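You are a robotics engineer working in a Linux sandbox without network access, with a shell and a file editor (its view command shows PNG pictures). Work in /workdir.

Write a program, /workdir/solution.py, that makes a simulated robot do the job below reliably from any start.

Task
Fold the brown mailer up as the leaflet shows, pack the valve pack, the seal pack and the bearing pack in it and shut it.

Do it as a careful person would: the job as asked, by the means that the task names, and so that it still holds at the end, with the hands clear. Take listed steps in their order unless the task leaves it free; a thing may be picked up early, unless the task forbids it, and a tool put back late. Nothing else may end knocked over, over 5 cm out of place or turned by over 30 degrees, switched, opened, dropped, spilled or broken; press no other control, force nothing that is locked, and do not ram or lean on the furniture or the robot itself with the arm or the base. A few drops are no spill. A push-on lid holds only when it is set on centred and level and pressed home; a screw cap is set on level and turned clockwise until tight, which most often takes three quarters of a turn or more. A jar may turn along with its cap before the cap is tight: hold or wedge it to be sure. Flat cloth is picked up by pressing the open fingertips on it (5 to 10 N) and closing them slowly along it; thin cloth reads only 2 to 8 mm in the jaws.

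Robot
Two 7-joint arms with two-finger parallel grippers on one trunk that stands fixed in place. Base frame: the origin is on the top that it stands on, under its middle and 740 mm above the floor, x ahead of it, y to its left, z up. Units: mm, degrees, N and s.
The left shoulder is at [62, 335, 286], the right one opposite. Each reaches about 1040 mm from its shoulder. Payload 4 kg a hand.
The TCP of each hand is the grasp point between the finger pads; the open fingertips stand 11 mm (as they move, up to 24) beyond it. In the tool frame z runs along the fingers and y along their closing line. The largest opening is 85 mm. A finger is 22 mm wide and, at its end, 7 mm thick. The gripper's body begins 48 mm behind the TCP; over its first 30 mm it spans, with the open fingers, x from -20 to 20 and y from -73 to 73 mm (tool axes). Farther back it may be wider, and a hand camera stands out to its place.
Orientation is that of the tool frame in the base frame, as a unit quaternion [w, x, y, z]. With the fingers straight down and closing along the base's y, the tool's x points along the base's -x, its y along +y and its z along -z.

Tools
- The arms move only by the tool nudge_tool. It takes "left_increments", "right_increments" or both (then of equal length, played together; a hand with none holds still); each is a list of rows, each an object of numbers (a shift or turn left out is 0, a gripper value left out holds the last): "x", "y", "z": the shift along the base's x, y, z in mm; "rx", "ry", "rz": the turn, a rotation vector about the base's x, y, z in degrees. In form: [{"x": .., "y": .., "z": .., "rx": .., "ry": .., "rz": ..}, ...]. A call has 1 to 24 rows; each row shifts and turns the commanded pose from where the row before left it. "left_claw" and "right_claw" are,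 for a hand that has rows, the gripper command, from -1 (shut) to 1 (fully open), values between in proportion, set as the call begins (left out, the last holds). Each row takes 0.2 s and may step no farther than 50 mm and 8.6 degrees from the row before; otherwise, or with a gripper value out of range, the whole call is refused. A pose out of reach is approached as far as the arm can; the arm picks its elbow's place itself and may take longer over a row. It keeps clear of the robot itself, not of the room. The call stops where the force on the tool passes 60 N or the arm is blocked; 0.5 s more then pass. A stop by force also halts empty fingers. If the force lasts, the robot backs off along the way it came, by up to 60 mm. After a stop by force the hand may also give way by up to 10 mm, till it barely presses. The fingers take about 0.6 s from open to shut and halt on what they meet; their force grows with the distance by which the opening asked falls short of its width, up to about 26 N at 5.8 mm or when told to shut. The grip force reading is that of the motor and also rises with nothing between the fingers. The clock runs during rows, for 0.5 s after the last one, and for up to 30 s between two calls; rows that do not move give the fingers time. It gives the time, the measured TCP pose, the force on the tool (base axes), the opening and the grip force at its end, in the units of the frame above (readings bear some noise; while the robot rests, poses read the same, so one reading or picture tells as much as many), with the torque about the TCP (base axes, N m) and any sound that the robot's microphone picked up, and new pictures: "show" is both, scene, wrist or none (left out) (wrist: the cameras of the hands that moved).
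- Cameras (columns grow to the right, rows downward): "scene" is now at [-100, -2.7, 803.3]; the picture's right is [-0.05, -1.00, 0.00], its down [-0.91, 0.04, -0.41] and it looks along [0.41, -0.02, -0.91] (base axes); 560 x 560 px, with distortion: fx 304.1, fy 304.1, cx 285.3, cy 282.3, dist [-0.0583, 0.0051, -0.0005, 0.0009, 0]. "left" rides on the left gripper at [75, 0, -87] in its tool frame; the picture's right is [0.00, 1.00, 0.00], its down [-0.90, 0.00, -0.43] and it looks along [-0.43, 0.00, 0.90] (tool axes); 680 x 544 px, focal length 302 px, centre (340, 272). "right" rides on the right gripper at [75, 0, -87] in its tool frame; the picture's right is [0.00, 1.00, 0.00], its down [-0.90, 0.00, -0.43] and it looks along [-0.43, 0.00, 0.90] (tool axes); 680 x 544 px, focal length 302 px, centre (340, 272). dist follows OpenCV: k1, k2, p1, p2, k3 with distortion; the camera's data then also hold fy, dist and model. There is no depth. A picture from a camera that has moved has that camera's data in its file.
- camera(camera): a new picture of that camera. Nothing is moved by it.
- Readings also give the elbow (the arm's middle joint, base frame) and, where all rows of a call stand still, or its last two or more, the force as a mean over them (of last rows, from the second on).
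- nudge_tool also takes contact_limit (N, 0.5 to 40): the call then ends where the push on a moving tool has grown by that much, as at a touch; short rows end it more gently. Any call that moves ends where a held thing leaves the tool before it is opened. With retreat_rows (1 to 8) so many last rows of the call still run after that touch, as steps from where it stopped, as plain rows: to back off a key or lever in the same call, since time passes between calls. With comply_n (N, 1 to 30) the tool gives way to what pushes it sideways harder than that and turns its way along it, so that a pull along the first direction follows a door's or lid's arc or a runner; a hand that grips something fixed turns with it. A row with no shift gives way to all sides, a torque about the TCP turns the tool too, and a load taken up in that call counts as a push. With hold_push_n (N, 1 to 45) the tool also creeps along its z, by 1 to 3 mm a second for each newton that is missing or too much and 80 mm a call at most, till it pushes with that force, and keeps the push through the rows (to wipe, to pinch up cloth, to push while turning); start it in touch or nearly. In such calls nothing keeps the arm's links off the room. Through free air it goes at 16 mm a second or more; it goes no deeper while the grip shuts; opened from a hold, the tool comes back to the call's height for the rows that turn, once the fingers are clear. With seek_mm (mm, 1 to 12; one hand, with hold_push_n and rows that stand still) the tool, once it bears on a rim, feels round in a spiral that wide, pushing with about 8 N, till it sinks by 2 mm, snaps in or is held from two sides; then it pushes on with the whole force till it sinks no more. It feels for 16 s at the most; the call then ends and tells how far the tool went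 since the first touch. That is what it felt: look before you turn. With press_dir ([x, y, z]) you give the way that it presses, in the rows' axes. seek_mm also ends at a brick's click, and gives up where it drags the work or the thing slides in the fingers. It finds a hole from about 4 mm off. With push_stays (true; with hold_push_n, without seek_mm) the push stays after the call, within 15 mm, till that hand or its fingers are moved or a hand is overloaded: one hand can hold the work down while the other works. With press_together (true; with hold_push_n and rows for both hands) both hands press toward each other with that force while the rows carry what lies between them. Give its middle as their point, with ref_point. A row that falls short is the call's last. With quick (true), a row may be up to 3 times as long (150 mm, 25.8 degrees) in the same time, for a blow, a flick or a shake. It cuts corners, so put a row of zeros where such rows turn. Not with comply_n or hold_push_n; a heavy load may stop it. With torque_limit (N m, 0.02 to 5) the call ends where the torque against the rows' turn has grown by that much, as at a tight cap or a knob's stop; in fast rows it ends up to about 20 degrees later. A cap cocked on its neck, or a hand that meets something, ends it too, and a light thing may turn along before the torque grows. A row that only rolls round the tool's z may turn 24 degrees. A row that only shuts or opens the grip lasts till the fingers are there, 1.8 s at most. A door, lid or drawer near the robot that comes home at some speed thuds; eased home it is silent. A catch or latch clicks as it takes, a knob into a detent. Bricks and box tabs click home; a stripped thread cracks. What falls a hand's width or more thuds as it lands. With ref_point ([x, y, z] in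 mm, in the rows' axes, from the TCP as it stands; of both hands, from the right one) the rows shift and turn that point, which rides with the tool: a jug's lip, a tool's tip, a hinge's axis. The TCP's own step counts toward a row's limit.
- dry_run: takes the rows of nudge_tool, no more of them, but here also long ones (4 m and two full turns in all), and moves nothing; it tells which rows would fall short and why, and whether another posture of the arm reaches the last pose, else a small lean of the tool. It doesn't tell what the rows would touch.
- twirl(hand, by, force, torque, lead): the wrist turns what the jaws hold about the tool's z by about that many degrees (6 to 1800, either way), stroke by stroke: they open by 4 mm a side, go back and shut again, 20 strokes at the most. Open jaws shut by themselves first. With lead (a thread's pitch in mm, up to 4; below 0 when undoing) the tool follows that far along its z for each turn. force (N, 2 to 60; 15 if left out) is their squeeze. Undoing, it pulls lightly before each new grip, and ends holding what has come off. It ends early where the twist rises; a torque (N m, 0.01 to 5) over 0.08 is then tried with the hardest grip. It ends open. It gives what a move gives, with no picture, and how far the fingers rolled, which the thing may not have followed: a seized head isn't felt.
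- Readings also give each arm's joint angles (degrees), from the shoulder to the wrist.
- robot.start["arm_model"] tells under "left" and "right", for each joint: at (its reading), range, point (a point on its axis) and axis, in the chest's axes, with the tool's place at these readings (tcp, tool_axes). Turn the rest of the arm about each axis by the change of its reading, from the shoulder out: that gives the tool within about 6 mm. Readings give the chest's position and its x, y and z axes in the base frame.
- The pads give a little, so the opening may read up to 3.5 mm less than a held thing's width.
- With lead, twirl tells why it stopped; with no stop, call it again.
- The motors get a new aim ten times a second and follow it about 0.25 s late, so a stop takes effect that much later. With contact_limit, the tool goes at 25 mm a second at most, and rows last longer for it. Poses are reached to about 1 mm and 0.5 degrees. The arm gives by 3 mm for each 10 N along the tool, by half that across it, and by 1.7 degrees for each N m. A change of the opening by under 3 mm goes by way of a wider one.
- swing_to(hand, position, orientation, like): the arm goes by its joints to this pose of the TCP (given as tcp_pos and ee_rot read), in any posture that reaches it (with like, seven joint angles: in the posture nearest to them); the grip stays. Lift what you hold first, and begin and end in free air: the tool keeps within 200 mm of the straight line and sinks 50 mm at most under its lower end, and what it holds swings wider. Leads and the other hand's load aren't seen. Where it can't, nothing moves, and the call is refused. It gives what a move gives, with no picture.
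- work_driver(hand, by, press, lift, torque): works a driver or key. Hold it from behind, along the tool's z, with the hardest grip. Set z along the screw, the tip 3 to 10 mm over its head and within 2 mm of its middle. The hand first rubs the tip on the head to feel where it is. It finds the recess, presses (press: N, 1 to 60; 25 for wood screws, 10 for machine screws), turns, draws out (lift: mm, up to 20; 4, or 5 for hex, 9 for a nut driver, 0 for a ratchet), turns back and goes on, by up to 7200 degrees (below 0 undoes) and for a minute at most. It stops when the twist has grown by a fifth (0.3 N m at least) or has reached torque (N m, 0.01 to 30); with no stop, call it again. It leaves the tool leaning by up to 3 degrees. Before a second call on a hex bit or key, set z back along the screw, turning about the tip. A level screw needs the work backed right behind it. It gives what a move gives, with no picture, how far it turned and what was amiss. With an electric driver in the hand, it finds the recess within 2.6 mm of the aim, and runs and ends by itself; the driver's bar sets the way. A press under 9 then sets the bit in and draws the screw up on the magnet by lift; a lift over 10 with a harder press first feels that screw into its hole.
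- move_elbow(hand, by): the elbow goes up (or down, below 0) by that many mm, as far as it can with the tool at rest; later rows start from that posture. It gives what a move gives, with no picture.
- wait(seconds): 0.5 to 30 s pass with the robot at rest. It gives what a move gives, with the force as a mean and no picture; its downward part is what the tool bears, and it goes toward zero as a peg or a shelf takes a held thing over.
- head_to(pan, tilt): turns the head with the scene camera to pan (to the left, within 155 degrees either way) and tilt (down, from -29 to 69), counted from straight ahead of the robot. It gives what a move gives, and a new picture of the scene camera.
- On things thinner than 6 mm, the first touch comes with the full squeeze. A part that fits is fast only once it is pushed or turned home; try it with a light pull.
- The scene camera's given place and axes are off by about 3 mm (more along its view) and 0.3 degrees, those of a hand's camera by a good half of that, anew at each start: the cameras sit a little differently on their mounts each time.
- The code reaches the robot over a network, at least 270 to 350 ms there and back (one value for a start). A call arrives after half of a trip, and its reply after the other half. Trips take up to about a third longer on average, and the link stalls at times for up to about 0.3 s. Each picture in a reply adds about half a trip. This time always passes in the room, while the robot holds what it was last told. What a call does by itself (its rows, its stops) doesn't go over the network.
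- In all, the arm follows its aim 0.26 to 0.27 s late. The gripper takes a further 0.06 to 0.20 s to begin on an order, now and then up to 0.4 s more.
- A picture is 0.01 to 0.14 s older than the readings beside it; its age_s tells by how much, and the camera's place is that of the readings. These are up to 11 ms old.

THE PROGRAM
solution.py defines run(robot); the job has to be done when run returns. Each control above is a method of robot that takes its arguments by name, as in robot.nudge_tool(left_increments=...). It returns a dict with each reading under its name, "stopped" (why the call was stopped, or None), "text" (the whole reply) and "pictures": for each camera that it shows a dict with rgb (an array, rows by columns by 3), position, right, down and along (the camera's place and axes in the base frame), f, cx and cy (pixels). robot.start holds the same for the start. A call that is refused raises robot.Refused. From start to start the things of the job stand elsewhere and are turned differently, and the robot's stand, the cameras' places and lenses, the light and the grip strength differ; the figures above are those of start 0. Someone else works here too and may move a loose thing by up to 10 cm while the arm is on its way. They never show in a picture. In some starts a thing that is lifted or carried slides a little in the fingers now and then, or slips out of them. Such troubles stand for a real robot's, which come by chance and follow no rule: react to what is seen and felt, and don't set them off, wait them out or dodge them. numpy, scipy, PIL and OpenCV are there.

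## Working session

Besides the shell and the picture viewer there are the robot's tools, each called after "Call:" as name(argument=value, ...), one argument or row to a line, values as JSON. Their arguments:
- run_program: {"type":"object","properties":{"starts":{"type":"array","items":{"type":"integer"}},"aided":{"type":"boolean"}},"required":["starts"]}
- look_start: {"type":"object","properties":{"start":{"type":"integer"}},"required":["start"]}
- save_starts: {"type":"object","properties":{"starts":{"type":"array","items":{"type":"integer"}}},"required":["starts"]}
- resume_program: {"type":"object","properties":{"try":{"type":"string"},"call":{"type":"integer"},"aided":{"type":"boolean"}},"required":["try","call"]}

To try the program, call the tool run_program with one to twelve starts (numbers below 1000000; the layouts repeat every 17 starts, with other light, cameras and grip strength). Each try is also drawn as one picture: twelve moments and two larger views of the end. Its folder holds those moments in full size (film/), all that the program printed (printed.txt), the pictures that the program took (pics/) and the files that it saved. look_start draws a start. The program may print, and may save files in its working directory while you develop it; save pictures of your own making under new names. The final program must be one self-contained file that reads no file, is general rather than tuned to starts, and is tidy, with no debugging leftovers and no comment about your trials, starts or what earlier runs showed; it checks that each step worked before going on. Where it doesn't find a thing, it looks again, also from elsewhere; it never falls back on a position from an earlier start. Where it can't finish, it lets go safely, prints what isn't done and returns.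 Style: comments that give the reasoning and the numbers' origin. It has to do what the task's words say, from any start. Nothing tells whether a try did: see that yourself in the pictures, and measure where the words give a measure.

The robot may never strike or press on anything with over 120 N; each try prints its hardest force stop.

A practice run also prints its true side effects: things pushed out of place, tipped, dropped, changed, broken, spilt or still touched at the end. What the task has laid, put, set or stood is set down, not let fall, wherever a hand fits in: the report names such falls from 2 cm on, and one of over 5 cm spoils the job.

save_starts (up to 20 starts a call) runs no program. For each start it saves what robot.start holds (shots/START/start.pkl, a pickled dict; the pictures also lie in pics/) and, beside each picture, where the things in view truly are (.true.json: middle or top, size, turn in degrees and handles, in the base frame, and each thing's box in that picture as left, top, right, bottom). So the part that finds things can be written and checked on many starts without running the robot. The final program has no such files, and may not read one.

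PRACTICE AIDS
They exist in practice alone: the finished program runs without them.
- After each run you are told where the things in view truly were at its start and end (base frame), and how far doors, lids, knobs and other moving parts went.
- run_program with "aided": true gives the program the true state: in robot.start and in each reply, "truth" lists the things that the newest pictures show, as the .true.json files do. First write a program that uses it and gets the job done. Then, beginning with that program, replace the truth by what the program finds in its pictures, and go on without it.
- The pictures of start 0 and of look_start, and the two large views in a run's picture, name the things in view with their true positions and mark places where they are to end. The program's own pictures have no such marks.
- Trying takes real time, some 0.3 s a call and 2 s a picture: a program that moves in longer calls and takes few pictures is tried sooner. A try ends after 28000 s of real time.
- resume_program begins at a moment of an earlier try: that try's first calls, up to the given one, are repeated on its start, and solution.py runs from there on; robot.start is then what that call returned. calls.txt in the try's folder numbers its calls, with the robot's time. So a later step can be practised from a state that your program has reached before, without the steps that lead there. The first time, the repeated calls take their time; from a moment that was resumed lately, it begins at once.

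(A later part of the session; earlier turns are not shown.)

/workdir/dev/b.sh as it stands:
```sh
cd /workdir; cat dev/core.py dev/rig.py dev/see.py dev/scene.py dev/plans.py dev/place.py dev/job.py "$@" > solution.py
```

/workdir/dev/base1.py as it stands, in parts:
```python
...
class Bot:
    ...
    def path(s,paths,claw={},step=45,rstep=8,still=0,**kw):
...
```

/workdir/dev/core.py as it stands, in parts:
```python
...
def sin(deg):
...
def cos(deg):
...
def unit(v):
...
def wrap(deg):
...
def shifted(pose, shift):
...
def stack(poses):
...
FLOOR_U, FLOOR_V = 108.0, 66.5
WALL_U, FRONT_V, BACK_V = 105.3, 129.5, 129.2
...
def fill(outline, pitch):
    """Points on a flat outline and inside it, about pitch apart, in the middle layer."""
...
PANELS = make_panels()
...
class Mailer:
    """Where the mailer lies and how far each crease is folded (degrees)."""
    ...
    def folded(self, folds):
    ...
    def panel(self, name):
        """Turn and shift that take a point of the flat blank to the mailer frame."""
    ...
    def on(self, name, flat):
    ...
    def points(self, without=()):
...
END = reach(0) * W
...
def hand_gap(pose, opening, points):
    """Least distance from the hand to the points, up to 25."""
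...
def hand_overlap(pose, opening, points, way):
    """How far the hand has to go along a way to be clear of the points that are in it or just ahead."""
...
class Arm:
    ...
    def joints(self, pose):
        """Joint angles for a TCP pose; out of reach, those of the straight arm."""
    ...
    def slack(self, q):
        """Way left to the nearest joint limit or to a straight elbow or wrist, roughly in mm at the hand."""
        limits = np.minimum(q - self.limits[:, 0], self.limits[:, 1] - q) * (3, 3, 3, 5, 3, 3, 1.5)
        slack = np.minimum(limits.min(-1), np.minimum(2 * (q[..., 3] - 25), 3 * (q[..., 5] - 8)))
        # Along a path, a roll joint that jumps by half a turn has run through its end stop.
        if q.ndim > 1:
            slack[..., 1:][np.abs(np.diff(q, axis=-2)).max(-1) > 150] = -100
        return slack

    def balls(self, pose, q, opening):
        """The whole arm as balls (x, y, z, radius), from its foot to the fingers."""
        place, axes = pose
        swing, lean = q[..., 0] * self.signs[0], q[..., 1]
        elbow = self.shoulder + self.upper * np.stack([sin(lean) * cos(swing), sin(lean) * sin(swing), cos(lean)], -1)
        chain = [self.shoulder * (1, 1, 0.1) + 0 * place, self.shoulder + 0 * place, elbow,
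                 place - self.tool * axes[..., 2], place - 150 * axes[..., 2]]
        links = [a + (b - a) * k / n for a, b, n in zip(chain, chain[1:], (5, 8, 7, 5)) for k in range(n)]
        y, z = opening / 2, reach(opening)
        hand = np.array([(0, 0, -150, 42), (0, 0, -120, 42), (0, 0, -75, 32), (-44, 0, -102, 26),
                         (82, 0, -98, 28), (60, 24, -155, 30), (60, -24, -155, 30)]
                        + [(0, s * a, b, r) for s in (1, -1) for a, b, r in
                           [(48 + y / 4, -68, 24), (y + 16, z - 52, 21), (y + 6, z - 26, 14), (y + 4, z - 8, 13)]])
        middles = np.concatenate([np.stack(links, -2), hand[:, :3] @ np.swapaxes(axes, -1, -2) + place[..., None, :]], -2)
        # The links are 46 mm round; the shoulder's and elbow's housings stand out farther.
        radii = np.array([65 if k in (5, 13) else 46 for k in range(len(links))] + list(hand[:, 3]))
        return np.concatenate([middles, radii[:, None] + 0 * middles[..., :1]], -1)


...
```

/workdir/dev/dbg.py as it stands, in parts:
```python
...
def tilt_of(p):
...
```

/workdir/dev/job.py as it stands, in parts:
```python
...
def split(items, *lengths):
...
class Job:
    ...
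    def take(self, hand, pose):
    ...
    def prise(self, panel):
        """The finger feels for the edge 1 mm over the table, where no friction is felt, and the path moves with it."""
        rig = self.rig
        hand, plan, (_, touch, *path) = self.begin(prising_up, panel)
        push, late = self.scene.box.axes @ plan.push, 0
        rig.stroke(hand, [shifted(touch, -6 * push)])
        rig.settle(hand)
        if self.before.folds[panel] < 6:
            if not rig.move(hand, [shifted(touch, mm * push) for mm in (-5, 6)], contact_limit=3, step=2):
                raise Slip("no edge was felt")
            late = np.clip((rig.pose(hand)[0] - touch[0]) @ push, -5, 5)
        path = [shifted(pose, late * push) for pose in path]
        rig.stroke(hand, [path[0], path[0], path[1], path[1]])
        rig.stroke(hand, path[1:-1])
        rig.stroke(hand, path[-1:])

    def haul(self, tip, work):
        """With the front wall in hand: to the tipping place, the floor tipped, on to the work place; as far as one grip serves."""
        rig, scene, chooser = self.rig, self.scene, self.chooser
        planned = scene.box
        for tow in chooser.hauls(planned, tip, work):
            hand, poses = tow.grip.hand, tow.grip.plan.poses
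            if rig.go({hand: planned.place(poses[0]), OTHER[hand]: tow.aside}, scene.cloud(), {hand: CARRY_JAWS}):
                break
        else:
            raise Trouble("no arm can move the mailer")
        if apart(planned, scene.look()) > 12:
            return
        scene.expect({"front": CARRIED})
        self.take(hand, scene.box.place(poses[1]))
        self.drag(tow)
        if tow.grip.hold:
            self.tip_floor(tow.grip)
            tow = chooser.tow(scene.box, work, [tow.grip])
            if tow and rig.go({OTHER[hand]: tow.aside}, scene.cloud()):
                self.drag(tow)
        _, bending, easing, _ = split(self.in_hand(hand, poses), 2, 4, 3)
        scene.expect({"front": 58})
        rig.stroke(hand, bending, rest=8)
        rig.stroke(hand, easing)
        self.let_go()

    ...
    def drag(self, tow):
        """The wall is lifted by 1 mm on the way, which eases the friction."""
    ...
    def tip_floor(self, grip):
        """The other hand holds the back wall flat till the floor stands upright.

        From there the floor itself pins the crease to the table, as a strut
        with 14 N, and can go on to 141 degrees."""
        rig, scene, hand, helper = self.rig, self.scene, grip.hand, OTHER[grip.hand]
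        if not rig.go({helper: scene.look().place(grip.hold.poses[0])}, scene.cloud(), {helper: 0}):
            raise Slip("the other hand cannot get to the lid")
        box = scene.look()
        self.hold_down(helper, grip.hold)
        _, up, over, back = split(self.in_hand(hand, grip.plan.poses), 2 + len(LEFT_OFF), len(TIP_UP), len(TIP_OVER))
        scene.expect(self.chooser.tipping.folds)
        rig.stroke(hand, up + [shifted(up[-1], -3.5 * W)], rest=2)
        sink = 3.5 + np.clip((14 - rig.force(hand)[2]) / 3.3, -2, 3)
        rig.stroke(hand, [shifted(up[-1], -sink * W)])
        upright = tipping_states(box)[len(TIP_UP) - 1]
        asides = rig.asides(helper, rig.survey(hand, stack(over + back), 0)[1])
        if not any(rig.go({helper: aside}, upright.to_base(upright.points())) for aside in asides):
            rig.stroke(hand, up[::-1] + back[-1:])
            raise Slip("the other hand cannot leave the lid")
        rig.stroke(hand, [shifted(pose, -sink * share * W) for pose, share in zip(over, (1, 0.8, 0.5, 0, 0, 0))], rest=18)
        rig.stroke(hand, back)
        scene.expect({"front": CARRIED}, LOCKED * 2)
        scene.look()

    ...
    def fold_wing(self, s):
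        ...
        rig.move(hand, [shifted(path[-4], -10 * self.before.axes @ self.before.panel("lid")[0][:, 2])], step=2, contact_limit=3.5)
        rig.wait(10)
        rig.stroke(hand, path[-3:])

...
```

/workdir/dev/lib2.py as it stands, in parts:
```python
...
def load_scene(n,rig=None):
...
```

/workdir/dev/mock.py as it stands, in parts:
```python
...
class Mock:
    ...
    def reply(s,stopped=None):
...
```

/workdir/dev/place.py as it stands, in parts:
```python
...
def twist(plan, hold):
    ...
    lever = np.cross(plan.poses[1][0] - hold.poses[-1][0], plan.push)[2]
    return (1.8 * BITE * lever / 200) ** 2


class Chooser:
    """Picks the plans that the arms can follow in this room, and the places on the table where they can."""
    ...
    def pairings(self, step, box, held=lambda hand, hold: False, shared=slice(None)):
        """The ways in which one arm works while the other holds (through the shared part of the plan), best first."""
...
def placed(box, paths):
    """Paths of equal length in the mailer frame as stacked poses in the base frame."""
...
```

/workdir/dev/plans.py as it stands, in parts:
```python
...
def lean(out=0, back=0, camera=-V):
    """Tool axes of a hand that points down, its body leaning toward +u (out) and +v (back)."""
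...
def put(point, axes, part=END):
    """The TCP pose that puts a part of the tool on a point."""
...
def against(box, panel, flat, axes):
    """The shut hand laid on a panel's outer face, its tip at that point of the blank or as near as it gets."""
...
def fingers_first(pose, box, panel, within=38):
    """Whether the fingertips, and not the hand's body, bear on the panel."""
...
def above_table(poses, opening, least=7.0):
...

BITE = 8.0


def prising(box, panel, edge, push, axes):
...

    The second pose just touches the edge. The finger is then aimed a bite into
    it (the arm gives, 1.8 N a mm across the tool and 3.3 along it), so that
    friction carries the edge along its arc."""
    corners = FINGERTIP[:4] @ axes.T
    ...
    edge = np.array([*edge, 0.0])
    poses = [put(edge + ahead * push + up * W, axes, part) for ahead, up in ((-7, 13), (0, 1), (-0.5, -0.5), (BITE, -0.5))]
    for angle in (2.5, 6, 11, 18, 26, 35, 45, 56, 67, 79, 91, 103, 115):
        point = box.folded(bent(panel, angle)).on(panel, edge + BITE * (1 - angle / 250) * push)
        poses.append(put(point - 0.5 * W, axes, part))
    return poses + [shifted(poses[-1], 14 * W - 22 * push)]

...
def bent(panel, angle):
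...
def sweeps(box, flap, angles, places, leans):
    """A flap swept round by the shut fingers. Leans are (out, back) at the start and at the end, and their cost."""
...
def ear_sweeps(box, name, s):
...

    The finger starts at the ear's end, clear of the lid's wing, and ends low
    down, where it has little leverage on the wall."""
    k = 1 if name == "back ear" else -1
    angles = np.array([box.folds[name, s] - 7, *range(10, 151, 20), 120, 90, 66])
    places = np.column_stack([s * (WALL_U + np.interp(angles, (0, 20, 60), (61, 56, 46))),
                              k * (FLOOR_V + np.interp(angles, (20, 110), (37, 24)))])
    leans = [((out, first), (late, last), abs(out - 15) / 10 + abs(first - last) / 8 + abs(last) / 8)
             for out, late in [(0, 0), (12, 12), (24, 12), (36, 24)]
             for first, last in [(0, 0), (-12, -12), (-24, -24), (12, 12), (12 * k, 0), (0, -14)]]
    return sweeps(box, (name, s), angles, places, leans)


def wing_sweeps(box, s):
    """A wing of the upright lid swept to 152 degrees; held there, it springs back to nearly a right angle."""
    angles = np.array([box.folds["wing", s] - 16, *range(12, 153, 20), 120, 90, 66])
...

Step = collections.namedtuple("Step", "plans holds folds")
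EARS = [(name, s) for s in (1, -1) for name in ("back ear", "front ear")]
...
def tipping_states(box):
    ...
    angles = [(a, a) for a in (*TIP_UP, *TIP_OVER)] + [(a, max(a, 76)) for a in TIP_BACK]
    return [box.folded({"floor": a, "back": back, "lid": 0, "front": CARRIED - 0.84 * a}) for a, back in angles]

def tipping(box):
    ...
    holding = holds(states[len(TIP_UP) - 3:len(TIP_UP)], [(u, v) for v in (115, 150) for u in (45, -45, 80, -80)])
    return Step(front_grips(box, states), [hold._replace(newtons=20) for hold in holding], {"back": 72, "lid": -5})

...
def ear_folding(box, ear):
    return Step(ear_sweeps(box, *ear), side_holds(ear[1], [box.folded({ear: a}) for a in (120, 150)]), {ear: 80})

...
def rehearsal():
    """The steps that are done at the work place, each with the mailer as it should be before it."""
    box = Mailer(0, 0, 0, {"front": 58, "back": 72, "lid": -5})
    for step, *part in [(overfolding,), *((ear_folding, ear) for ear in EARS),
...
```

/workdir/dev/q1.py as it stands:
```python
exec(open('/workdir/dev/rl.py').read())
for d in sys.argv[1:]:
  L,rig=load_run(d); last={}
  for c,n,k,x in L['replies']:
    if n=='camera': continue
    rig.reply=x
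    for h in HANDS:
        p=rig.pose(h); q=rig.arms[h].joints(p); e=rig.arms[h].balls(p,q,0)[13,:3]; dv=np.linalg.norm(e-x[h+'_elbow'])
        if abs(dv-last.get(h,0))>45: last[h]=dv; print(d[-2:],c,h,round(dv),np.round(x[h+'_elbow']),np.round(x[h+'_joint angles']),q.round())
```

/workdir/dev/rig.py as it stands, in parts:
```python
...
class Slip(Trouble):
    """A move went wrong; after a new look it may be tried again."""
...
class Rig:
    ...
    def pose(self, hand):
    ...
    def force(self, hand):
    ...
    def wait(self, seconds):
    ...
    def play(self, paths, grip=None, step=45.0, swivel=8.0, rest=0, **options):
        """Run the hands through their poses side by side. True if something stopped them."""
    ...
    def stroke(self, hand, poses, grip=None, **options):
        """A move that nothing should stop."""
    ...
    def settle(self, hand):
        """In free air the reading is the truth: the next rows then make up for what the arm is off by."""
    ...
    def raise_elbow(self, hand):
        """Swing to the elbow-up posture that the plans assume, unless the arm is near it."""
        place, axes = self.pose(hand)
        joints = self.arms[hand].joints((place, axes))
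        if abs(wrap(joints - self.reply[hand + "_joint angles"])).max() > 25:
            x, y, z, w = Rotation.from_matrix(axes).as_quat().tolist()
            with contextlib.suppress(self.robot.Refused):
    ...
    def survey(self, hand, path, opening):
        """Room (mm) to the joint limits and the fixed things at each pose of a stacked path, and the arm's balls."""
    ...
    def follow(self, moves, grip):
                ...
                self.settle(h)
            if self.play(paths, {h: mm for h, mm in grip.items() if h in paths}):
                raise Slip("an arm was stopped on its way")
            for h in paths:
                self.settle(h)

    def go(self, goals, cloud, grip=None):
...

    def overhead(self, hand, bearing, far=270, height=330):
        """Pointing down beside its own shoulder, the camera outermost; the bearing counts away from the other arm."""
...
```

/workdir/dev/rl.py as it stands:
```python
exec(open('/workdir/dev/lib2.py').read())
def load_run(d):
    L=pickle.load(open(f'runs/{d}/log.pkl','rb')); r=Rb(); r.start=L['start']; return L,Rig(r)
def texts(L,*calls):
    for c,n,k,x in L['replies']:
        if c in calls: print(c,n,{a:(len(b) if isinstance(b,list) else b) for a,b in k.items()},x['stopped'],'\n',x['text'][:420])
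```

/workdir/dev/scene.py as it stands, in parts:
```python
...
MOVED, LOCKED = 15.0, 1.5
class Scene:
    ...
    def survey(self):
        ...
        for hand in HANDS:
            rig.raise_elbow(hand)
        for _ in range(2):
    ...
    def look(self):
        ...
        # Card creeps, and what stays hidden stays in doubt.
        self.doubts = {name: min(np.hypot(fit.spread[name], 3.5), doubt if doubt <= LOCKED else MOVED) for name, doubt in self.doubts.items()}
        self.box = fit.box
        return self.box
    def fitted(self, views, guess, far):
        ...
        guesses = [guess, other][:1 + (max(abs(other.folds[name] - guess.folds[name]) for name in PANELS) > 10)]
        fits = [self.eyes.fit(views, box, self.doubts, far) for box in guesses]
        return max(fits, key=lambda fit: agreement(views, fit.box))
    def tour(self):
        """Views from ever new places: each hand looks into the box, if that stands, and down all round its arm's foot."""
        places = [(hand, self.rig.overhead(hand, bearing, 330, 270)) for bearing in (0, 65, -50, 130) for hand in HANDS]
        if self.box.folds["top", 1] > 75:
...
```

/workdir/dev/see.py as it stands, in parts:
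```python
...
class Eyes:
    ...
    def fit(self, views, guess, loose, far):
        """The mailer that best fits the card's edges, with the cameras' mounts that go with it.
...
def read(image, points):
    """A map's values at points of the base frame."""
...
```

```bash
cd /workdir; ls data; cat dev/lib.py | head -40; cat > dev/q4.py <<'EOF'
exec(open('/workdir/dev/lib2.py').read())
exec(open('/workdir/dev/dbg.py').read().split('def wrapm')[0])
sc=load_scene(12); ch=Chooser(sc.rig,sc.room)
for back in (56,60,63,67,72):
  box=Mailer(345,0,90,{'front':76,'back':back,'lid':-1})
  for ear in EARS[:1]:
    st=ear_folding(box,ear); paths=placed(box,[p.poses for p in st.plans])
    print(back,ear,len(st.plans),[(round(p.score),p.hand,tilt_of(p.plan.poses[0])) for p in ch.pairings(st,box)[:3]])
    if back==60:
      for k,p in enumerate(st.plans):
        h='left'; path=(paths[0][k],paths[1][k]); arm=sc.rig.arms[h]; q=arm.joints(path); room,balls=sc.rig.survey(h,path,0)
        print('   ',tilt_of(p.poses[0]),tilt_of(p.poses[8]),'room',room.min().round(),room.argmin(),'slack',arm.slack(q).min().round(),q[room.argmin()].round())
EOF
python3 dev/q4.py
```

```text
reh.pkl
scene0.pkl
scene1.pkl
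scene10.pkl
scene11.pkl
scene12.pkl
scene13.pkl
scene14.pkl
scene15.pkl
scene16.pkl
scene2.pkl
scene3.pkl
scene4.pkl
scene5.pkl
scene6.pkl
scene7.pkl
scene8.pkl
scene9.pkl
import sys,json,pickle,time,glob,os
os.chdir('/workdir')
for f in os.environ.get('PARTS','core rig plans see').split(): exec(compile(open(f'dev/{f}.py').read(),f,'exec'))
from PIL import Image
np.set_printoptions(precision=2,suppress=True,linewidth=200)
class Rb: pass
def load(n):
    r=Rb(); r.start=pickle.load(open(f'shots/{n}/start.pkl','rb')); T={}
    for c in ('scene','left','right'):
        for t in json.load(open(f'shots/{n}/pics/000_{c}.true.json'))['things']: T[t['name']]=t
    m=T['brown mailer']; return r,T,Mailer(*m['centre'][:2],m['yaw'])
def sheet(ims,cols,w,name='pics/m.png'):
    h=int(w*ims[0].shape[0]/ims[0].shape[1]); S=Image.new('RGB',(w*cols,h*-(-len(ims)//cols)))
    for i,im in enumerate(ims): S.paste(Image.fromarray(im).resize((w,h)),((i%cols)*w,(i//cols)*h))
    S.save(name)
56 ('back ear', 1) 21 []
60 ('back ear', 1) 18 []
    lean(24,-0,+u)@[163. 110.  19.] lean(12,-0,+u)@[72. 49. 39.] room -58.0 0 slack -58.0 [  10.   35.    0.  157. -122.   28.   24.]
    lean(24,-0,-u)@[163. 110.  19.] lean(12,-0,-u)@[72. 49. 39.] room -100.0 2 slack -100.0 [ 14.  27.   0. 149. -91.  20. 167.]
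    lean(24,11,+u)@[164. 107.  21.] lean(12,-0,+u)@[72. 49. 39.] room -127.0 0 slack -127.0 [  15.   49.    0.  170. -156.   59.   62.]
    lean(24,-0,+u)@[163. 110.  19.] lean(12,-14,+u)@[71. 51. 38.] room -58.0 0 slack -58.0 [  10.   35.    0.  157. -122.   28.   24.]
    lean(24,-0,-u)@[163. 110.  19.] lean(12,-14,-u)@[71. 51. 38.] room -100.0 2 slack -100.0 [ 12.  27.   0. 145. -74.  22. 150.]
    lean(36,-0,-v)@[164. 108.  20.] lean(24,-0,-v)@[71. 50. 39.] room -61.0 0 slack -61.0 [ -10.   46.    0.  157. -111.   38.  128.]
    lean(36,-0,+u)@[163. 110.  19.] lean(24,-0,+u)@[71. 51. 38.] room -63.0 0 slack -63.0 [ -10.   46.    0.  158. -112.   39.   40.]
    lean(36,-0,-u)@[163. 110.  19.] lean(24,-0,-u)@[71. 51. 38.] room -100.0 3 slack -100.0 [  3.  32.   0. 148. -91.  31. 178.]
    lean(37,-10,-v)@[163. 112.  18.] lean(24,-11,-v)@[71. 51. 38.] room -12.0 0 slack -12.0 [ -7.  44.   0. 147. -81.  35.  88.]
    lean(37,-10,+v)@[163. 112.  18.] lean(24,-11,+v)@[71. 51. 38.] room -12.0 0 slack -12.0 [ -7.  44.   0. 147. -81.  35. -92.]
    lean(37,10,-v)@[164. 105.  22.] lean(24,11,-v)@[72. 49. 39.] room -120.0 0 slack -120.0 [ -14.   62.    0.  169. -136.   61.  172.]
    lean(37,10,-v)@[164. 105.  22.] lean(24,-0,-v)@[71. 50. 39.] room -120.0 0 slack -120.0 [ -14.   62.    0.  169. -136.   61.  172.]
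    lean(37,10,+u)@[164. 107.  21.] lean(24,-0,+u)@[71. 51. 38.] room -123.0 0 slack -123.0 [ -14.   64.    0.  170. -137.   63.   84.]
    lean(37,10,-u)@[164. 107.  21.] lean(24,-0,-u)@[71. 51. 38.] room -123.0 0 slack -123.0 [ -14.   64.    0.  170. -137.   63.  -96.]
    lean(36,-0,-v)@[164. 108.  20.] lean(25,-13,-v)@[70. 51. 38.] room -61.0 0 slack -61.0 [ -10.   46.    0.  157. -111.   38.  128.]
    lean(36,-0,+v)@[164. 108.  20.] lean(25,-13,+v)@[70. 51. 38.] room -61.0 0 slack -61.0 [ -10.   46.    0.  157. -111.   38.  -52.]
    lean(36,-0,+u)@[163. 110.  19.] lean(25,-13,+u)@[70. 52. 37.] room -63.0 0 slack -63.0 [ -10.   46.    0.  158. -112.   39.   40.]
    lean(36,-0,-u)@[163. 110.  19.] lean(25,-13,-u)@[70. 52. 37.] room -100.0 2 slack -100.0 [ -3.  35.   0. 147. -85.  33. 177.]
63 ('back ear', 1) 30 [(21, 'left', 'lean(38,-19,-v)@[162. 120.  16.]'), (1, 'left', 'lean(38,-19,+v)@[162. 120.  16.]'), (1, 'left', 'lean(12,-12,-u)@[161. 125.  13.]')]
67 ('back ear', 1) 27 [(21, 'left', 'lean(38,-19,-v)@[162. 119.  19.]'), (19, 'left', 'lean(38,-19,-u)@[161. 122.  18.]'), (18, 'left', 'lean(38,-19,+u)@[161. 122.  18.]')]
72 ('back ear', 1) 17 [(21, 'left', 'lean(38,-19,-v)@[163. 107.  27.]'), (20, 'left', 'lean(26,-22,-u)@[161. 122.  23.]'), (19, 'left', 'lean(26,-22,+u)@[161. 122.  23.]')]
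```

```bash
cd /workdir; cat > dev/q4.py <<'EOF'
exec(open('/workdir/dev/lib2.py').read())
sc=load_scene(12); ch=Chooser(sc.rig,sc.room)
def why(box,flap,angles,places,first,last,camera):
    s=flap[1]; poses=[]
    for a,place,share in zip(angles,places,np.clip(np.maximum.accumulate(angles)/110,0,1)):
        state=box.folded({flap:a}); out,back=np.add(first,share*np.subtract(last,first))
        poses.append(against(state,flap,place,lean(s*out,back,camera)))
        if hand_gap(poses[-1],0,state.points(without=[flap]))<1: return f'g{a:.0f}'
        if not fingers_first(poses[-1],state,flap): return f'f{a:.0f}'
    if not above_table(poses,0): return 'tab'
    return str(int(sc.rig.survey('left',box.place(stack(poses)),0)[0].min()))
for back in (56,62,70):
  box=Mailer(345,0,90,{'front':76,'back':back,'lid':-1}); angles=np.array([-7,*range(10,151,20),120,90,66])
  for v0 in (37,46,54):
    places=np.column_stack([(WALL_U+np.interp(angles,(0,20,60),(61,56,46))),(FLOOR_V+np.interp(angles,(20,110),(v0,24)))])
    print(back,v0,' | '.join(' '.join(f"{why(box,('back ear',1),angles,places,(out,first),(late,last),-V):>5}" for first,last in ((-12,-12),(-18,-14),(-24,-14),(-24,-24))) for out,late in ((24,12),(30,18),(36,24),(44,24))))
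EOF
python3 dev/q4.py
```

```text
56 37   g-7   tab   f-7   f-7 |   tab   tab   f-7   f-7 |   -14   tab   f-7   f-7 |   tab   tab   f-7   f-7
56 46    -4    19    43    43 |   -11    14    39    39 |   -13    11    34    34 |   -10    11    31    31
56 54    -4    22    48    48 |   -12    13    39    39 |   -15     8    32    32 |   -14     7    28    28
62 37    -1   g-7   tab   tab |    -7     9   tab   tab |   -10    12   tab   tab |    -7    12   tab   tab
62 46     0    24    48    48 |    -6    17    41    41 |    -9    13    38    38 |    -8    13    35    35
62 54     0    25    51    51 |    -8    17    42    42 |   -12    12    35    35 |   -11     9    31    31
70 37   g-7    29   g-7   g-7 |    -1    22    45    45 |    -4    18    39    39 |    -2    17    36    36
70 46   g-7    31    55    55 |   g-7    24    47    47 |    -4    19    41    41 |    -3    17    38    38
70 54     6    31    57    57 |    -1    23    47    47 |    -6    17    40    40 |    -6    14    35    35
```

```bash
cd /workdir; cat > dev/q4.py <<'EOF'
exec(open('/workdir/dev/lib2.py').read())
for back in (56,62,70):
  box=Mailer(345,0,90,{'front':76,'back':back,'lid':-1}); angles=np.array([-7,*range(10,151,20),120,90,66]); flap=('back ear',1)
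  for v0,u0 in ((37,61),(42,61),(46,61),(46,56),(50,52)):
   for out in (24,36):
    places=np.column_stack([(WALL_U+np.interp(angles,(0,20,60),(u0,min(u0,56),46))),(FLOOR_V+np.interp(angles,(20,110),(v0,24)))])
    r=[]
    for a,place in list(zip(angles,places))[:5]:
        st=box.folded({flap:a}); p=against(st,flap,place,lean(out-12*max(a,0)/110,-24,-V)); A=st.panel(flap)[0]; n=-A[:,2]
        face=st.on(flap,fill(PANELS[flap][3],3))
        # how far can the hand be moved up/out in the panel's plane and still catch it within 8 mm
        m=[next((d for d in range(0,40,2) if hand_overlap(shifted(p,d*w-10*n),0,face,n)<=0),40) for w in (A[:,1],A[:,0],unit(A[:,0]+A[:,1]))]
        r.append(f"z{(p[0]+p[1]@END)[2]:.0f} m{min(m)} g{hand_gap(p,0,st.points(without=[flap])):.0f}")
    print(back,v0,u0,out,' | '.join(r))
EOF
python3 dev/q4.py
```

```text
56 37 61 24 z2 m8 g4 | z15 m8 g24 | z28 m4 g25 | z42 m16 g25 | z47 m18 g25
56 37 61 36 z5 m6 g18 | z17 m2 g25 | z36 m12 g25 | z43 m16 g25 | z48 m22 g25
56 42 61 24 z10 m6 g6 | z22 m2 g25 | z32 m2 g25 | z45 m16 g25 | z49 m18 g25
56 42 61 36 z12 m2 g19 | z28 m10 g25 | z40 m10 g25 | z46 m14 g25 | z49 m22 g25
56 46 61 24 z21 m8 g15 | z34 m10 g25 | z41 m10 g25 | z47 m14 g25 | z51 m18 g25
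56 46 61 36 z24 m8 g25 | z34 m8 g25 | z42 m8 g25 | z48 m14 g25 | z51 m20 g25
56 46 56 24 z14 m6 g5 | z32 m10 g25 | z41 m10 g25 | z47 m14 g25 | z51 m18 g25
56 46 56 36 z21 m8 g20 | z34 m10 g25 | z42 m8 g25 | z48 m14 g25 | z51 m20 g25
56 50 52 24 z21 m4 g5 | z36 m8 g21 | z44 m10 g25 | z48 m14 g25 | z52 m18 g25
56 50 52 36 z27 m8 g18 | z36 m8 g25 | z45 m12 g25 | z50 m16 g25 | z52 m20 g25
62 37 61 24 z12 m8 g3 | z23 m6 g23 | z30 m2 g25 | z42 m18 g25 | z45 m20 g25
62 37 61 36 z14 m4 g16 | z28 m10 g25 | z38 m12 g25 | z42 m16 g25 | z46 m20 g25
62 42 61 24 z20 m2 g5 | z33 m10 g25 | z39 m12 g25 | z45 m16 g25 | z47 m20 g25
62 42 61 36 z24 m10 g22 | z33 m8 g25 | z41 m10 g25 | z45 m14 g25 | z48 m20 g25
62 46 61 24 z28 m8 g13 | z38 m10 g25 | z45 m12 g25 | z47 m14 g25 | z49 m18 g25
62 46 61 36 z30 m10 g25 | z38 m8 g25 | z45 m10 g25 | z48 m14 g25 | z49 m20 g25
62 46 56 24 z24 m2 g4 | z36 m8 g23 | z45 m12 g25 | z47 m14 g25 | z49 m18 g25
62 46 56 36 z28 m8 g19 | z38 m10 g25 | z45 m10 g25 | z48 m14 g25 | z49 m20 g25
62 50 52 24 z32 m8 g4 | z41 m10 g20 | z46 m8 g25 | z49 m14 g25 | z51 m18 g25
62 50 52 36 z34 m10 g16 | z41 m8 g24 | z47 m10 g25 | z50 m14 g25 | z51 m18 g25
70 37 61 24 z23 m4 g0 | z32 m12 g22 | z37 m12 g25 | z40 m18 g25 | z42 m22 g25
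70 37 61 36 z25 m10 g15 | z32 m8 g25 | z38 m12 g25 | z41 m16 g25 | z43 m22 g25
70 42 61 24 z31 m10 g7 | z38 m12 g23 | z42 m14 g25 | z43 m14 g25 | z44 m20 g25
70 42 61 36 z32 m10 g17 | z38 m10 g25 | z42 m10 g25 | z44 m14 g25 | z45 m20 g25
70 46 61 24 z36 m10 g9 | z41 m8 g21 | z46 m12 g25 | z46 m16 g25 | z46 m20 g25
70 46 61 36 z36 m8 g16 | z42 m8 g25 | z46 m10 g25 | z47 m14 g25 | z46 m20 g25
70 46 56 24 z36 m10 g8 | z41 m8 g19 | z46 m12 g25 | z46 m16 g25 | z46 m20 g25
70 46 56 36 z36 m10 g14 | z41 m10 g25 | z46 m10 g25 | z47 m14 g25 | z46 m20 g25
70 50 52 24 z40 m8 g4 | z45 m8 g17 | z49 m10 g25 | z49 m14 g25 | z48 m18 g25
70 50 52 36 z40 m8 g11 | z45 m8 g22 | z49 m10 g25 | z49 m14 g25 | z48 m18 g25
```

```bash
cd /workdir; python3 dev/q1.py 048_start4 048_start12 | cut -c1-170 | head -60
```

```text
t4 1 right 90 [ 207. -362.  678.] [ -9.  21. -45.  96.  16.  69. 140.] [ 24.  16.  -0.  98.  -0.  67. 156.]
t4 2 right 6 [ 168. -288.  689.] [ 23.  16.  -1.  97.   0.  67. 156.] [ 24.  16.  -0.  97.   0.  67. 156.]
t4 32 right 90 [ 276. -158.  602.] [ 39.  42. -29.  93.  13.  56.  29.] [57. 38. -0. 94. -9. 55. 48.]
t4 61 right 43 [ 168. -108.  625.] [ 66.  36.  17. 122.  37.  12.   1.] [ 54.  35.  -0. 121.  62.  20. -22.]
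t4 67 left 83 [285. 111. 560.] [ 46.  48.  29.  88. -29.  61.  -7.] [ 29.  46.   0.  87.  -6.  56. -26.]
t4 131 left 163 [220. 138. 625.] [ 52.  35.  60. 118. -32.  63. -64.] [ 11.  25.   0. 117.  -4.  53. -99.]
t4 150 left 50 [294. 353. 632.] [ -4.  34.  18. 135. -63.  51.  78.] [-18.  33.   0. 134. -57.  42.  71.]
t4 161 left 188 [ 84.  10. 556.] [ 88.  49.  60.  99. -22.  69. -23.] [ 53.  37.   0.  98.  16.  67. -62.]
t4 172 left 142 [159.  45. 581.] [ 72.  45.  43. 114. -48.  40.   1.] [ 44.  39.   0. 113.  -0.  28. -44.]
t4 186 left 201 [167.  37. 569.] [ 72.  47.  58. 125. -74.  52. -53.] [ 32.  34.   0. 123. -32.  19. -92.]
t4 198 right 276 [ 410. -265.  512.] [  12.   58.  -79.   96.   55.   99. -101.] [ 52.  31.  -0.  97.  14.  69. -59.]
t4 203 left 124 [354. 298. 582.] [  8.  44.  37. 124. -61.  76.  79.] [-18.  40.   0. 123. -49.  55.  64.]
t4 203 right 160 [ 311. -332.  626.] [   2.   37.  -51.  119.   43.   44. -170.] [  38.   26.   -0.  120.    1.   33. -128.]
t4 229 left 217 [126.  18. 562.] [ 79.  48.  63. 118. -60.  54. -70.] [  39.   33.    0.  116.   -5.   29. -122.]
t4 229 right 228 [ 328. -482.  573.] [-28.  48. -72.  97.  12.  72. -75.] [ 12.  27.  -0.  98. -28.  79. -32.]
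t4 230 right 353 [ 250. -685.  405.] [-60.  74. -78. 119.  36.  48. -28.] [-16.  40.  -0. 120. -46.  58.  58.]
t4 247 right 303 [ 342. -594.  449.] [-42.  68. -66. 126.  35.  22. -34.] [  0.  42.  -0. 127. -70.  49.  69.]
t4 248 right 250 [ 437. -452.  437.] [-16.  70. -60.  97.  24.  63. -39.] [ 16.  51.  -0.  98. -30.  66.  12.]
t4 251 right 200 [ 443. -351.  466.] [ -2.  66. -51.  90.  25.  73. -54.] [ 26.  52.  -0.  91. -15.  70. -16.]
t4 258 left 114 [ 18. 225. 694.] [121.  15. 127. 109. -12.  81. -77.] [ 13.  -5.  -0. 107.  -0.  78. -99.]
t4 258 right 79 [  20. -259.  700.] [-67. -10. -65. 106. -10.  79.  -1.] [ 12.  -4.   0. 108.  -1.  77. -17.]
12 13 left 87 [193.  97. 609.] [ 62.  40. -24. 114.  48.  39. 134.] [ 79.  37.   0. 115.  25.  31. 154.]
12 13 right 103 [ 346. -247.  582.] [ 17.  45. -29. 106.  14.  27. -34.] [ 36.  41.  -0. 107. -29.  30.   4.]
12 54 left 1 [ 57. 332. 707.] [ 14.  -0. -10. 106.   2.  74. 113.] [ 25.  -0.  -0. 106.   2.  74. 112.]
12 54 right 173 [ 351. -311.  590.] [  5.  44. -52. 104.  33.  59.  34.] [ 38.  32.  -0. 105.  -5.  51.  70.]
12 65 left 109 [209. 113. 617.] [ 57.  39. -31. 134.  82.  41. 111.] [ 80.  34.   0. 136.  74.  23. 118.]
12 71 right 108 [ 216. -285.  671.] [ 19.  23. -50. 111.  30.  55.   6.] [ 57.  16.  -0. 112.   8.  49.  28.]
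12 75 left 43 [  4. 309. 703.] [-24.  -8. -40. 102. -12.  87. 113.] [ 24.  -7.  -0. 103.  -7.  86. 104.]
12 84 right 10 [ 210. -140.  633.] [ 52.  35.  -2. 121.  62.  21. -22.] [ 54.  35.  -0. 121.  61.  20. -21.]
12 85 right 152 [ 426. -274.  493.] [ 10.  62. -45.  76.  25.  73.  37.] [ 32.  53.  -0.  77. -12.  70.  64.]
12 90 left 135 [324. 258. 602.] [ 17.  42. -38. 119.  46.  35.  92.] [ 44.  35.   0. 120.   0.  25. 136.]
12 90 right 68 [ 403. -220.  499.] [ 19.  60. -21.  66.   5.  77. -35.] [ 29.  57.  -0.  66. -12.  78. -24.]
12 105 left 30 [ 14. 310. 704.] [-32.  -6. -40. 106.  -4.  78. 107.] [ 13.  -6.  -0. 107.  -0.  78. 100.]
12 105 right 8 [  20. -331.  707.] [ -7.  -5. -17. 107.  -2.  78. -21.] [ 12.  -5.   0. 107.  -0.  78. -24.]
```

```bash
cd /workdir; python3 - <<'EOF'
import re
def sub(f,a,b,n=1):
    s=open(f).read(); assert s.count(a)>=1,(f,a); open(f,'w').write(s.replace(a,b) if n==0 else s.replace(a,b,n))
# --- elbow, shoulder singularity
sub('dev/core.py','''        """Way left to the nearest joint limit or to a straight elbow or wrist, roughly in mm at the hand."""
        limits = np.minimum(q - self.limits[:, 0], self.limits[:, 1] - q) * (3, 3, 3, 5, 3, 3, 1.5)
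        slack = np.minimum(limits.min(-1), np.minimum(2 * (q[..., 3] - 25), 3 * (q[..., 5] - 8)))
''','''        """Way left to the nearest joint limit, roughly in mm at the hand.

        An upright upper arm and a straight elbow or wrist count as limits too: there the arm may change its posture."""
        limits = np.minimum(q - self.limits[:, 0], self.limits[:, 1] - q) * (3, 3, 3, 5, 3, 3, 1.5)
        slack = np.minimum(limits.min(-1), ((q[..., 1::2] - (6, 25, 8)) * (4, 2, 3)).min(-1))
''')
sub('dev/core.py','''        swing, lean = q[..., 0] * self.signs[0], q[..., 1]
        elbow = self.shoulder + self.upper * np.stack([sin(lean) * cos(swing), sin(lean) * sin(swing), cos(lean)], -1)
        chain = [self.shoulder * (1, 1, 0.1) + 0 * place, self.shoulder + 0 * place, elbow,
''','''        chain = [self.shoulder * (1, 1, 0.1) + 0 * place, self.shoulder + 0 * place, self.elbow(q),
''')
sub('dev/core.py','''    def balls(self, pose, q, opening):''','''    def elbow(self, q):
        swing, lean = q[..., 0] * self.signs[0], q[..., 1]
        return self.shoulder + self.upper * np.stack([sin(lean) * cos(swing), sin(lean) * sin(swing), cos(lean)], -1)

    def balls(self, pose, q, opening):''')
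sub('dev/rig.py','''        """Swing to the elbow-up posture that the plans assume, unless the arm is near it."""
        place, axes = self.pose(hand)
        joints = self.arms[hand].joints((place, axes))
        if abs(wrap(joints - self.reply[hand + "_joint angles"])).max() > 25:
''','''        """The elbow wanders as the hand moves; the plans assume it at its highest."""
        arm = self.arms[hand]
        off = arm.elbow(arm.joints(self.pose(hand))) - self.reply[hand + "_elbow"]
        if np.linalg.norm(off) > 60:
            with contextlib.suppress(self.robot.Refused):
                self.reply = self.robot.move_elbow(hand=hand, by=float(max(off[2], 5)))

    def take_posture(self, hand):
        """Swing to the posture that the plans assume, unless the arm is near it."""
        place, axes = self.pose(hand)
        joints = self.arms[hand].joints((place, axes))
        if abs(wrap(joints - self.reply[hand + "_joint angles"])).max() > 25:
''')
sub('dev/scene.py','rig.raise_elbow(hand)','rig.take_posture(hand)')
sub('dev/rig.py','''            if self.play(paths, {h: mm for h, mm in grip.items() if h in paths}):
                raise Slip("an arm was stopped on its way")
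            for h in paths:
                self.settle(h)
''','''            for k in range(0, max(map(len, paths.values())), 20):
                leg = {h: path[k:k + 20] for h, path in paths.items() if path[k:]}
                stopped = self.play(leg, {h: mm for h, mm in grip.items() if h in leg})
                for h in leg:
                    self.raise_elbow(h)
                if stopped:
                    raise Slip("an arm was stopped on its way")
            for h in paths:
                self.settle(h)
''')
sub('dev/rig.py','far=270, height=330','far=400, height=290')
sub('dev/scene.py','self.rig.overhead(hand, bearing, 330, 270)','self.rig.overhead(hand, bearing, 380, 240)')
# --- prise
sub('dev/plans.py','BITE = 8.0\n','BITE, BITE_N = 8.0, 16.0\nPRISED = (0, 2.5, 6, 11, 18, 26, 35, 45, 56, 67, 79, 91, 103, 115)\n')
sub('dev/plans.py','''    it (the arm gives, 1.8 N a mm across the tool and 3.3 along it), so that
    friction carries the edge along its arc."""''','''    it (the arm gives, up to 1.8 N a mm across the tool and 3.3 along it), so
    that friction carries the edge along its arc. A fresh crease resists with
    about 3 N at the edge, which takes a bite of at least 11 N."""''')
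sub('dev/plans.py','''((-7, 13), (0, 1), (-0.5, -0.5), (BITE, -0.5))]
    for angle in (2.5, 6, 11, 18, 26, 35, 45, 56, 67, 79, 91, 103, 115):
        point = box.folded(bent(panel, angle)).on(panel, edge + BITE * (1 - angle / 250) * push)
        poses.append(put(point - 0.5 * W, axes, part))''','''((-7, 13), (0, 0.7), (-0.5, -1.2))]
    for angle in PRISED:
        point = box.folded(bent(panel, angle)).on(panel, edge + BITE * (1 - angle / 250) * push)
        poses.append(put(point - np.interp(angle, (0, 18), (1.2, 0.5)) * W, axes, part))''')
sub('dev/plans.py','lever = ','lever = ') if 0 else None
sub('dev/place.py','(1.8 * BITE * lever / 200)','(BITE_N * lever / 220)')
sub('dev/job.py','''        path = [shifted(pose, late * push) for pose in path]
        rig.stroke(hand, [path[0], path[0], path[1], path[1]])
        rig.stroke(hand, path[1:-1])
        rig.stroke(hand, path[-1:])
''','''        low, *arc, off = [shifted(pose, late * push) for pose in path]
        rig.stroke(hand, [low, low, arc[0]], rest=2)
        # An arm that reaches far gives twice as much, and has to be aimed deeper.
        deeper = 0
        for _ in range(3):
            missing = BITE_N + rig.force(hand) @ push
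            if missing < 2.5 or self.before.folds[panel] >= 6:
                break
            deeper += min(missing / 1.5, 5)
            rig.stroke(hand, [shifted(arc[0], deeper * push)], rest=2)
        rig.stroke(hand, [shifted(pose, deeper * max(cos(angle), 0) * push) for pose, angle in zip(arc, PRISED)])
        rig.stroke(hand, [off])
''')
# --- grip depth
sub('dev/job.py','''        self.take(hand, scene.box.place(poses[1]))
        self.drag(tow)
''','''        self.take(hand, scene.box.place(poses[1]))
        # The wall's edge sticks on a pad as the jaws draw it upright, so the grip ends up to 6 mm short.
        short = np.clip(rig.pose(hand)[0][2] - poses[1][0][2], 0, 8) * W @ poses[1][1]
        poses = [shifted(pose, pose[1] @ short) for pose in poses]
        tow = tow._replace(grip=tow.grip._replace(plan=tow.grip.plan._replace(poses=poses)))
        self.drag(tow)
''')
sub('dev/job.py','''(1, 0.8, 0.5, 0, 0, 0))], rest=18)
''','''(1, 0.8, 0.5, 0, 0, 0))])
        rig.wait(CREEP)
''')
sub('dev/plans.py','''Step = collections.namedtuple("Step", "plans holds folds")''','''CREEP = 10
Step = collections.namedtuple("Step", "plans holds folds")''')
sub('dev/job.py','rig.wait(10)','rig.wait(CREEP)')
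sub('dev/plans.py','{"back": 72, "lid": -5})','{"back": 66})')
sub('dev/plans.py','{"front": 58, "back": 72, "lid": -5})','{"front": 58, "back": 66})')
sub('dev/plans.py','"back": back, "lid": 0, "front"','"back": back, "front"')
# --- ears
sub('dev/plans.py','''    The finger starts at the ear's end, clear of the lid's wing, and ends low
    down, where it has little leverage on the wall."""
    k = 1 if name == "back ear" else -1
    angles = np.array([box.folds[name, s] - 7, *range(10, 151, 20), 120, 90, 66])
    places = np.column_stack([s * (WALL_U + np.interp(angles, (0, 20, 60), (61, 56, 46))),
                              k * (FLOOR_V + np.interp(angles, (20, 110), (37, 24)))])
    leans = [((out, first), (late, last), abs(out - 15) / 10 + abs(first - last) / 8 + abs(last) / 8)
             for out, late in [(0, 0), (12, 12), (24, 12), (36, 24)]
             for first, last in [(0, 0), (-12, -12), (-24, -24), (12, 12), (12 * k, 0), (0, -14)]]
    return sweeps(box, (name, s), angles, places, leans)
''','''    The finger starts at the ear's end, clear of the lid's wing, and ends low
    down, where it has little leverage on the wall. One that leans across the
    ear hooks over its top edge, and so starts higher."""
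    k = 1 if name == "back ear" else -1
    angles = np.array([box.folds[name, s] - 7, *range(10, 151, 20), 120, 90, 66])
    plans = []
    for first, last in [(0, 0), (-12, -12), (-24, -24), (-24, -14), (12, 12), (12 * k, 0), (0, -14)]:
        places = np.column_stack([s * (WALL_U + np.interp(angles, (0, 20, 60), (61, 56, 46))),
                                  k * (FLOOR_V + np.interp(angles, (20, 110), (46 if first * k < -20 else 37, 24)))])
        leans = [((out, first), (late, last), abs(out - 15) / 10 + abs(first - last) / 8 + abs(last) / 8)
                 for out, late in [(0, 0), (12, 12), (24, 12), (36, 24)]]
        plans += sweeps(box, (name, s), angles, places, leans)
    return plans
''')
sub('dev/plans.py','{ear: 80})','{ear: 78})')
sub('dev/scene.py','''        fits = [self.eyes.fit(views, box, self.doubts, far) for box in guesses]''','''        # An ear is mostly seen against other card, where its outline tells less than the way it was folded does.
        loose = {name: min(doubt, 4) if name in EARS else doubt for name, doubt in self.doubts.items()}
        fits = [self.eyes.fit(views, box, loose, far) for box in guesses]''')
sub('dev/scene.py','''        self.doubts = {name: min(np.hypot(fit.spread[name], 3.5), doubt if doubt <= LOCKED else MOVED) for name, doubt in self.doubts.items()}
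''','''        self.doubts |= {name: np.hypot(fit.spread[name], 3.5) for name, doubt in self.doubts.items()
                        if doubt > LOCKED and fit.spread[name] < 3.3}
''')
EOF
grep -n "fold_ear" -A8 runs/048_start4/log.txt | grep '^[0-9]*-    ' | cut -c1-120 | head -24; sed -n '/^roll 1/,$p' runs/048_start4/log.txt | grep -v look | cut -c1-170 | head -50
```

```text
60-    [81 200s] r[-77.  30.  10.] F[-0.2  0.2 -0.3] w0.0
61-    [82 204s] l[161. 121.  18.] F[-0.3 -0.4 -0.5] w0.0 r[-69. -10.  16.] F[-0.  -0.6 -0.8] w0.0
64-    [86 208s] r[-71. -11.   4.] F[ 0.3 -0.1 -0.1] w0.0
65-    [87 210s] r[-71. -11.   3.] F[-5.3  7.4 38. ] w0.0
67-    [91 216s] l[71. 48. 39.] F[ 1.2 -1.3  0. ] w0.0
71-    [96 227s] l[164. -97.  33.] F[ 0.3  0.7 -0.4] w0.0
74-    [100 234s] l[ 73. -36.  34.] F[0.  0.4 0.3] w0.0
75-    [101 235s] l[140. -38.  39.] F[-0.  -0.2  0.2] w0.0
78-    [105 243s] r[-70. -10.  10.] F[-0.  -0.2  0. ] w0.0
79-    [107 250s] r[-162.  122.   17.] F[0.7 0.5 0.2] w0.0 l[ 46. -10.  15.] F[0.2 0.3 0.9] w0.0
82-    [111 254s] l[ 45. -10.   4.] F[-0.4  0.1  0. ] w0.0
83-    [112 256s] l[ 45. -10.   2.] F[ 6.   7.1 37.2] w0.0
85-    [116 263s] r[-70.  48.  36.] F[ 0.2 -0.   0. ] w0.0
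89-    [121 275s] r[-164. -101.   30.] F[-0.  -1.3  0.2] w0.0
92-    [125 282s] r[-72. -39.  35.] F[-0.4  1.1  0.3] w0.0
93-    [126 283s] r[-139.  -40.   42.] F[-0.1  0.3  0.1] w0.0
96-    [130 290s] l[47. -8.  8.] F[ 0.4 -0.2  0.6] w0.0
roll 1 [201 416s]
    [202 422s] l[72. -8. 15.] F[-0.6  0.3 -0.5] w0.2
    [203 427s] l[209.  -8.  78.] F[0.4 0.2 0.1] w43.6 r[-111.    4.   81.] F[ 0.6 -0.1 -0.3] w81.3
  way[203 427s] 25 left lean(45,-8,-v)@[209.  -8.  77.] hold lean(-0,-0,-u)@[-89.   0.  48.]
    [207 433s] r[-113.    3.   66.] F[-0.3  0.4  5.8] w73.4
    [208 434s] r[-105.    1.   62.] F[ 0.2 -0.1  3.9] w59.7
    [209 436s] r[-95.   0.  56.] F[ 0.3 -0.4  4.9] w45.8
    [210 438s] r[-90.  -1.  52.] F[-1.  -0.4  6.7] w38.0
    [211 440s] r[-89.  -1.  51.] F[0.3 0.7 9. ] w39.1
    [215 447s] l[95. -8. 56.] F[ 2.2 -0.3  3.1] w44.7
    [216 449s] l[89. 13. 28.] F[ 0.3 -2.1  3.1] w44.4
    [217 451s] l[94. 15. 23.] F[-0.7 -0.3  3.2] w28.9
    [218 452s] l[98. 15. 21.] F[-4.4  1.4  1. ] w19.8
    [219 454s] l[102.  14.  19.] F[-5.2  0.6  8.7] w10.9
    [220 456s] l[103.  14.  16.] F[ 2.2  6.4 43.3] w9.7
    [221 458s] l[103.  13.  14.] F[ 2.9  6.1 44.1] w9.7
    [222 461s] l[103.   5.  11.] F[-0.  -3.3 41.8] w11.1
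    [223 464s] l[103.   5.  10.] F[ 1.1 -1.8 44.4] w9.5 heard: click, click
    [224 465s] l[106.  -1.  84.] F[0.8 0.9 0.6] w24.6
roll -1 [227 466s]
    [228 474s] r[-87.  -1.  57.] F[ 0.2  0.3 -0.9] w36.0
    [230 483s] r[-205.  -11.   84.] F[ 0.2  0.1 -2. ] w43.7 l[73. -6.  7.] F[-1.2 -0.4  0.2] w0.2 stopped in row 8 (right hand): the arm was blocked (upper arm on somethi
  approach failed: an arm was stopped on its way 6 33 [(29, 'right'), (28, 'right'), (28, 'right'), (27, 'right'), (26, 'right'), (25, 'right')]
  !! Slip an arm was stopped on its way [230 483s]
roll -1 [233 485s]
    [234 490s] r[-199.   -4.   80.] F[0.7 0.2 0. ] w43.7 l[71. -9. 14.] F[-0.1  1.1 -0.7] w0.2 stopped in row 1 (right hand): the arm was blocked (upper arm on something 
  approach failed: an arm was stopped on its way 6 33 [(29, 'right'), (28, 'right'), (28, 'right'), (27, 'right'), (26, 'right'), (25, 'right')]
  !! Slip an arm was stopped on its way [234 490s]
roll -1 [237 491s]
    [238 496s] r[-210.   -7.   78.] F[ 0.1 -0.5 -0.5] w43.7 l[ 70. -10.  15.] F[ 0.3 -0.2 -0.2] w0.2
  way[238 496s] 29 right lean(-45,-8,-v)@[-209.   -8.   77.] hold lean(-0,-0,+u)@[ 70. -10.   4.]
    [242 500s] l[72. -9.  4.] F[ 0.3 -0.6  0.6] w0.2
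    [243 502s] l[71. -9.  2.] F[ 5.   6.  38.1] w0.2
    [247 508s] r[-96.  -8.  57.] F[-4.1 -1.4  3.7] w44.9
    [248 511s] r[-92.  12.  28.] F[-5.3 -3.9  4.7] w45.4
    [249 512s] r[-97.  13.  23.] F[-1.7 -2.5  2.9] w31.6
    [250 514s] r[-102.   13.   20.] F[ 1.4 -3.5  3.3] w20.4
    [251 515s] r[-106.   13.   18.] F[-1.2 -1.5  4. ] w10.1
    [252 518s] r[-107.   13.   14.] F[-7.8  1.1 41.9] w9.7 heard: click, click
    [253 519s] r[-107.   -1.   88.] F[-0.1  0.5  0.1] w24.8
    [257 524s] l[74. -8. 12.] F[-0.7 -0.   0.8] w0.2
    [258 529s] l[272.  24. 305.] F[ 0.6 -0.2  0.4] w0.2 r[-265.   22.  301.] F[ 0.2 -0.8 -0.2] w24.8
```

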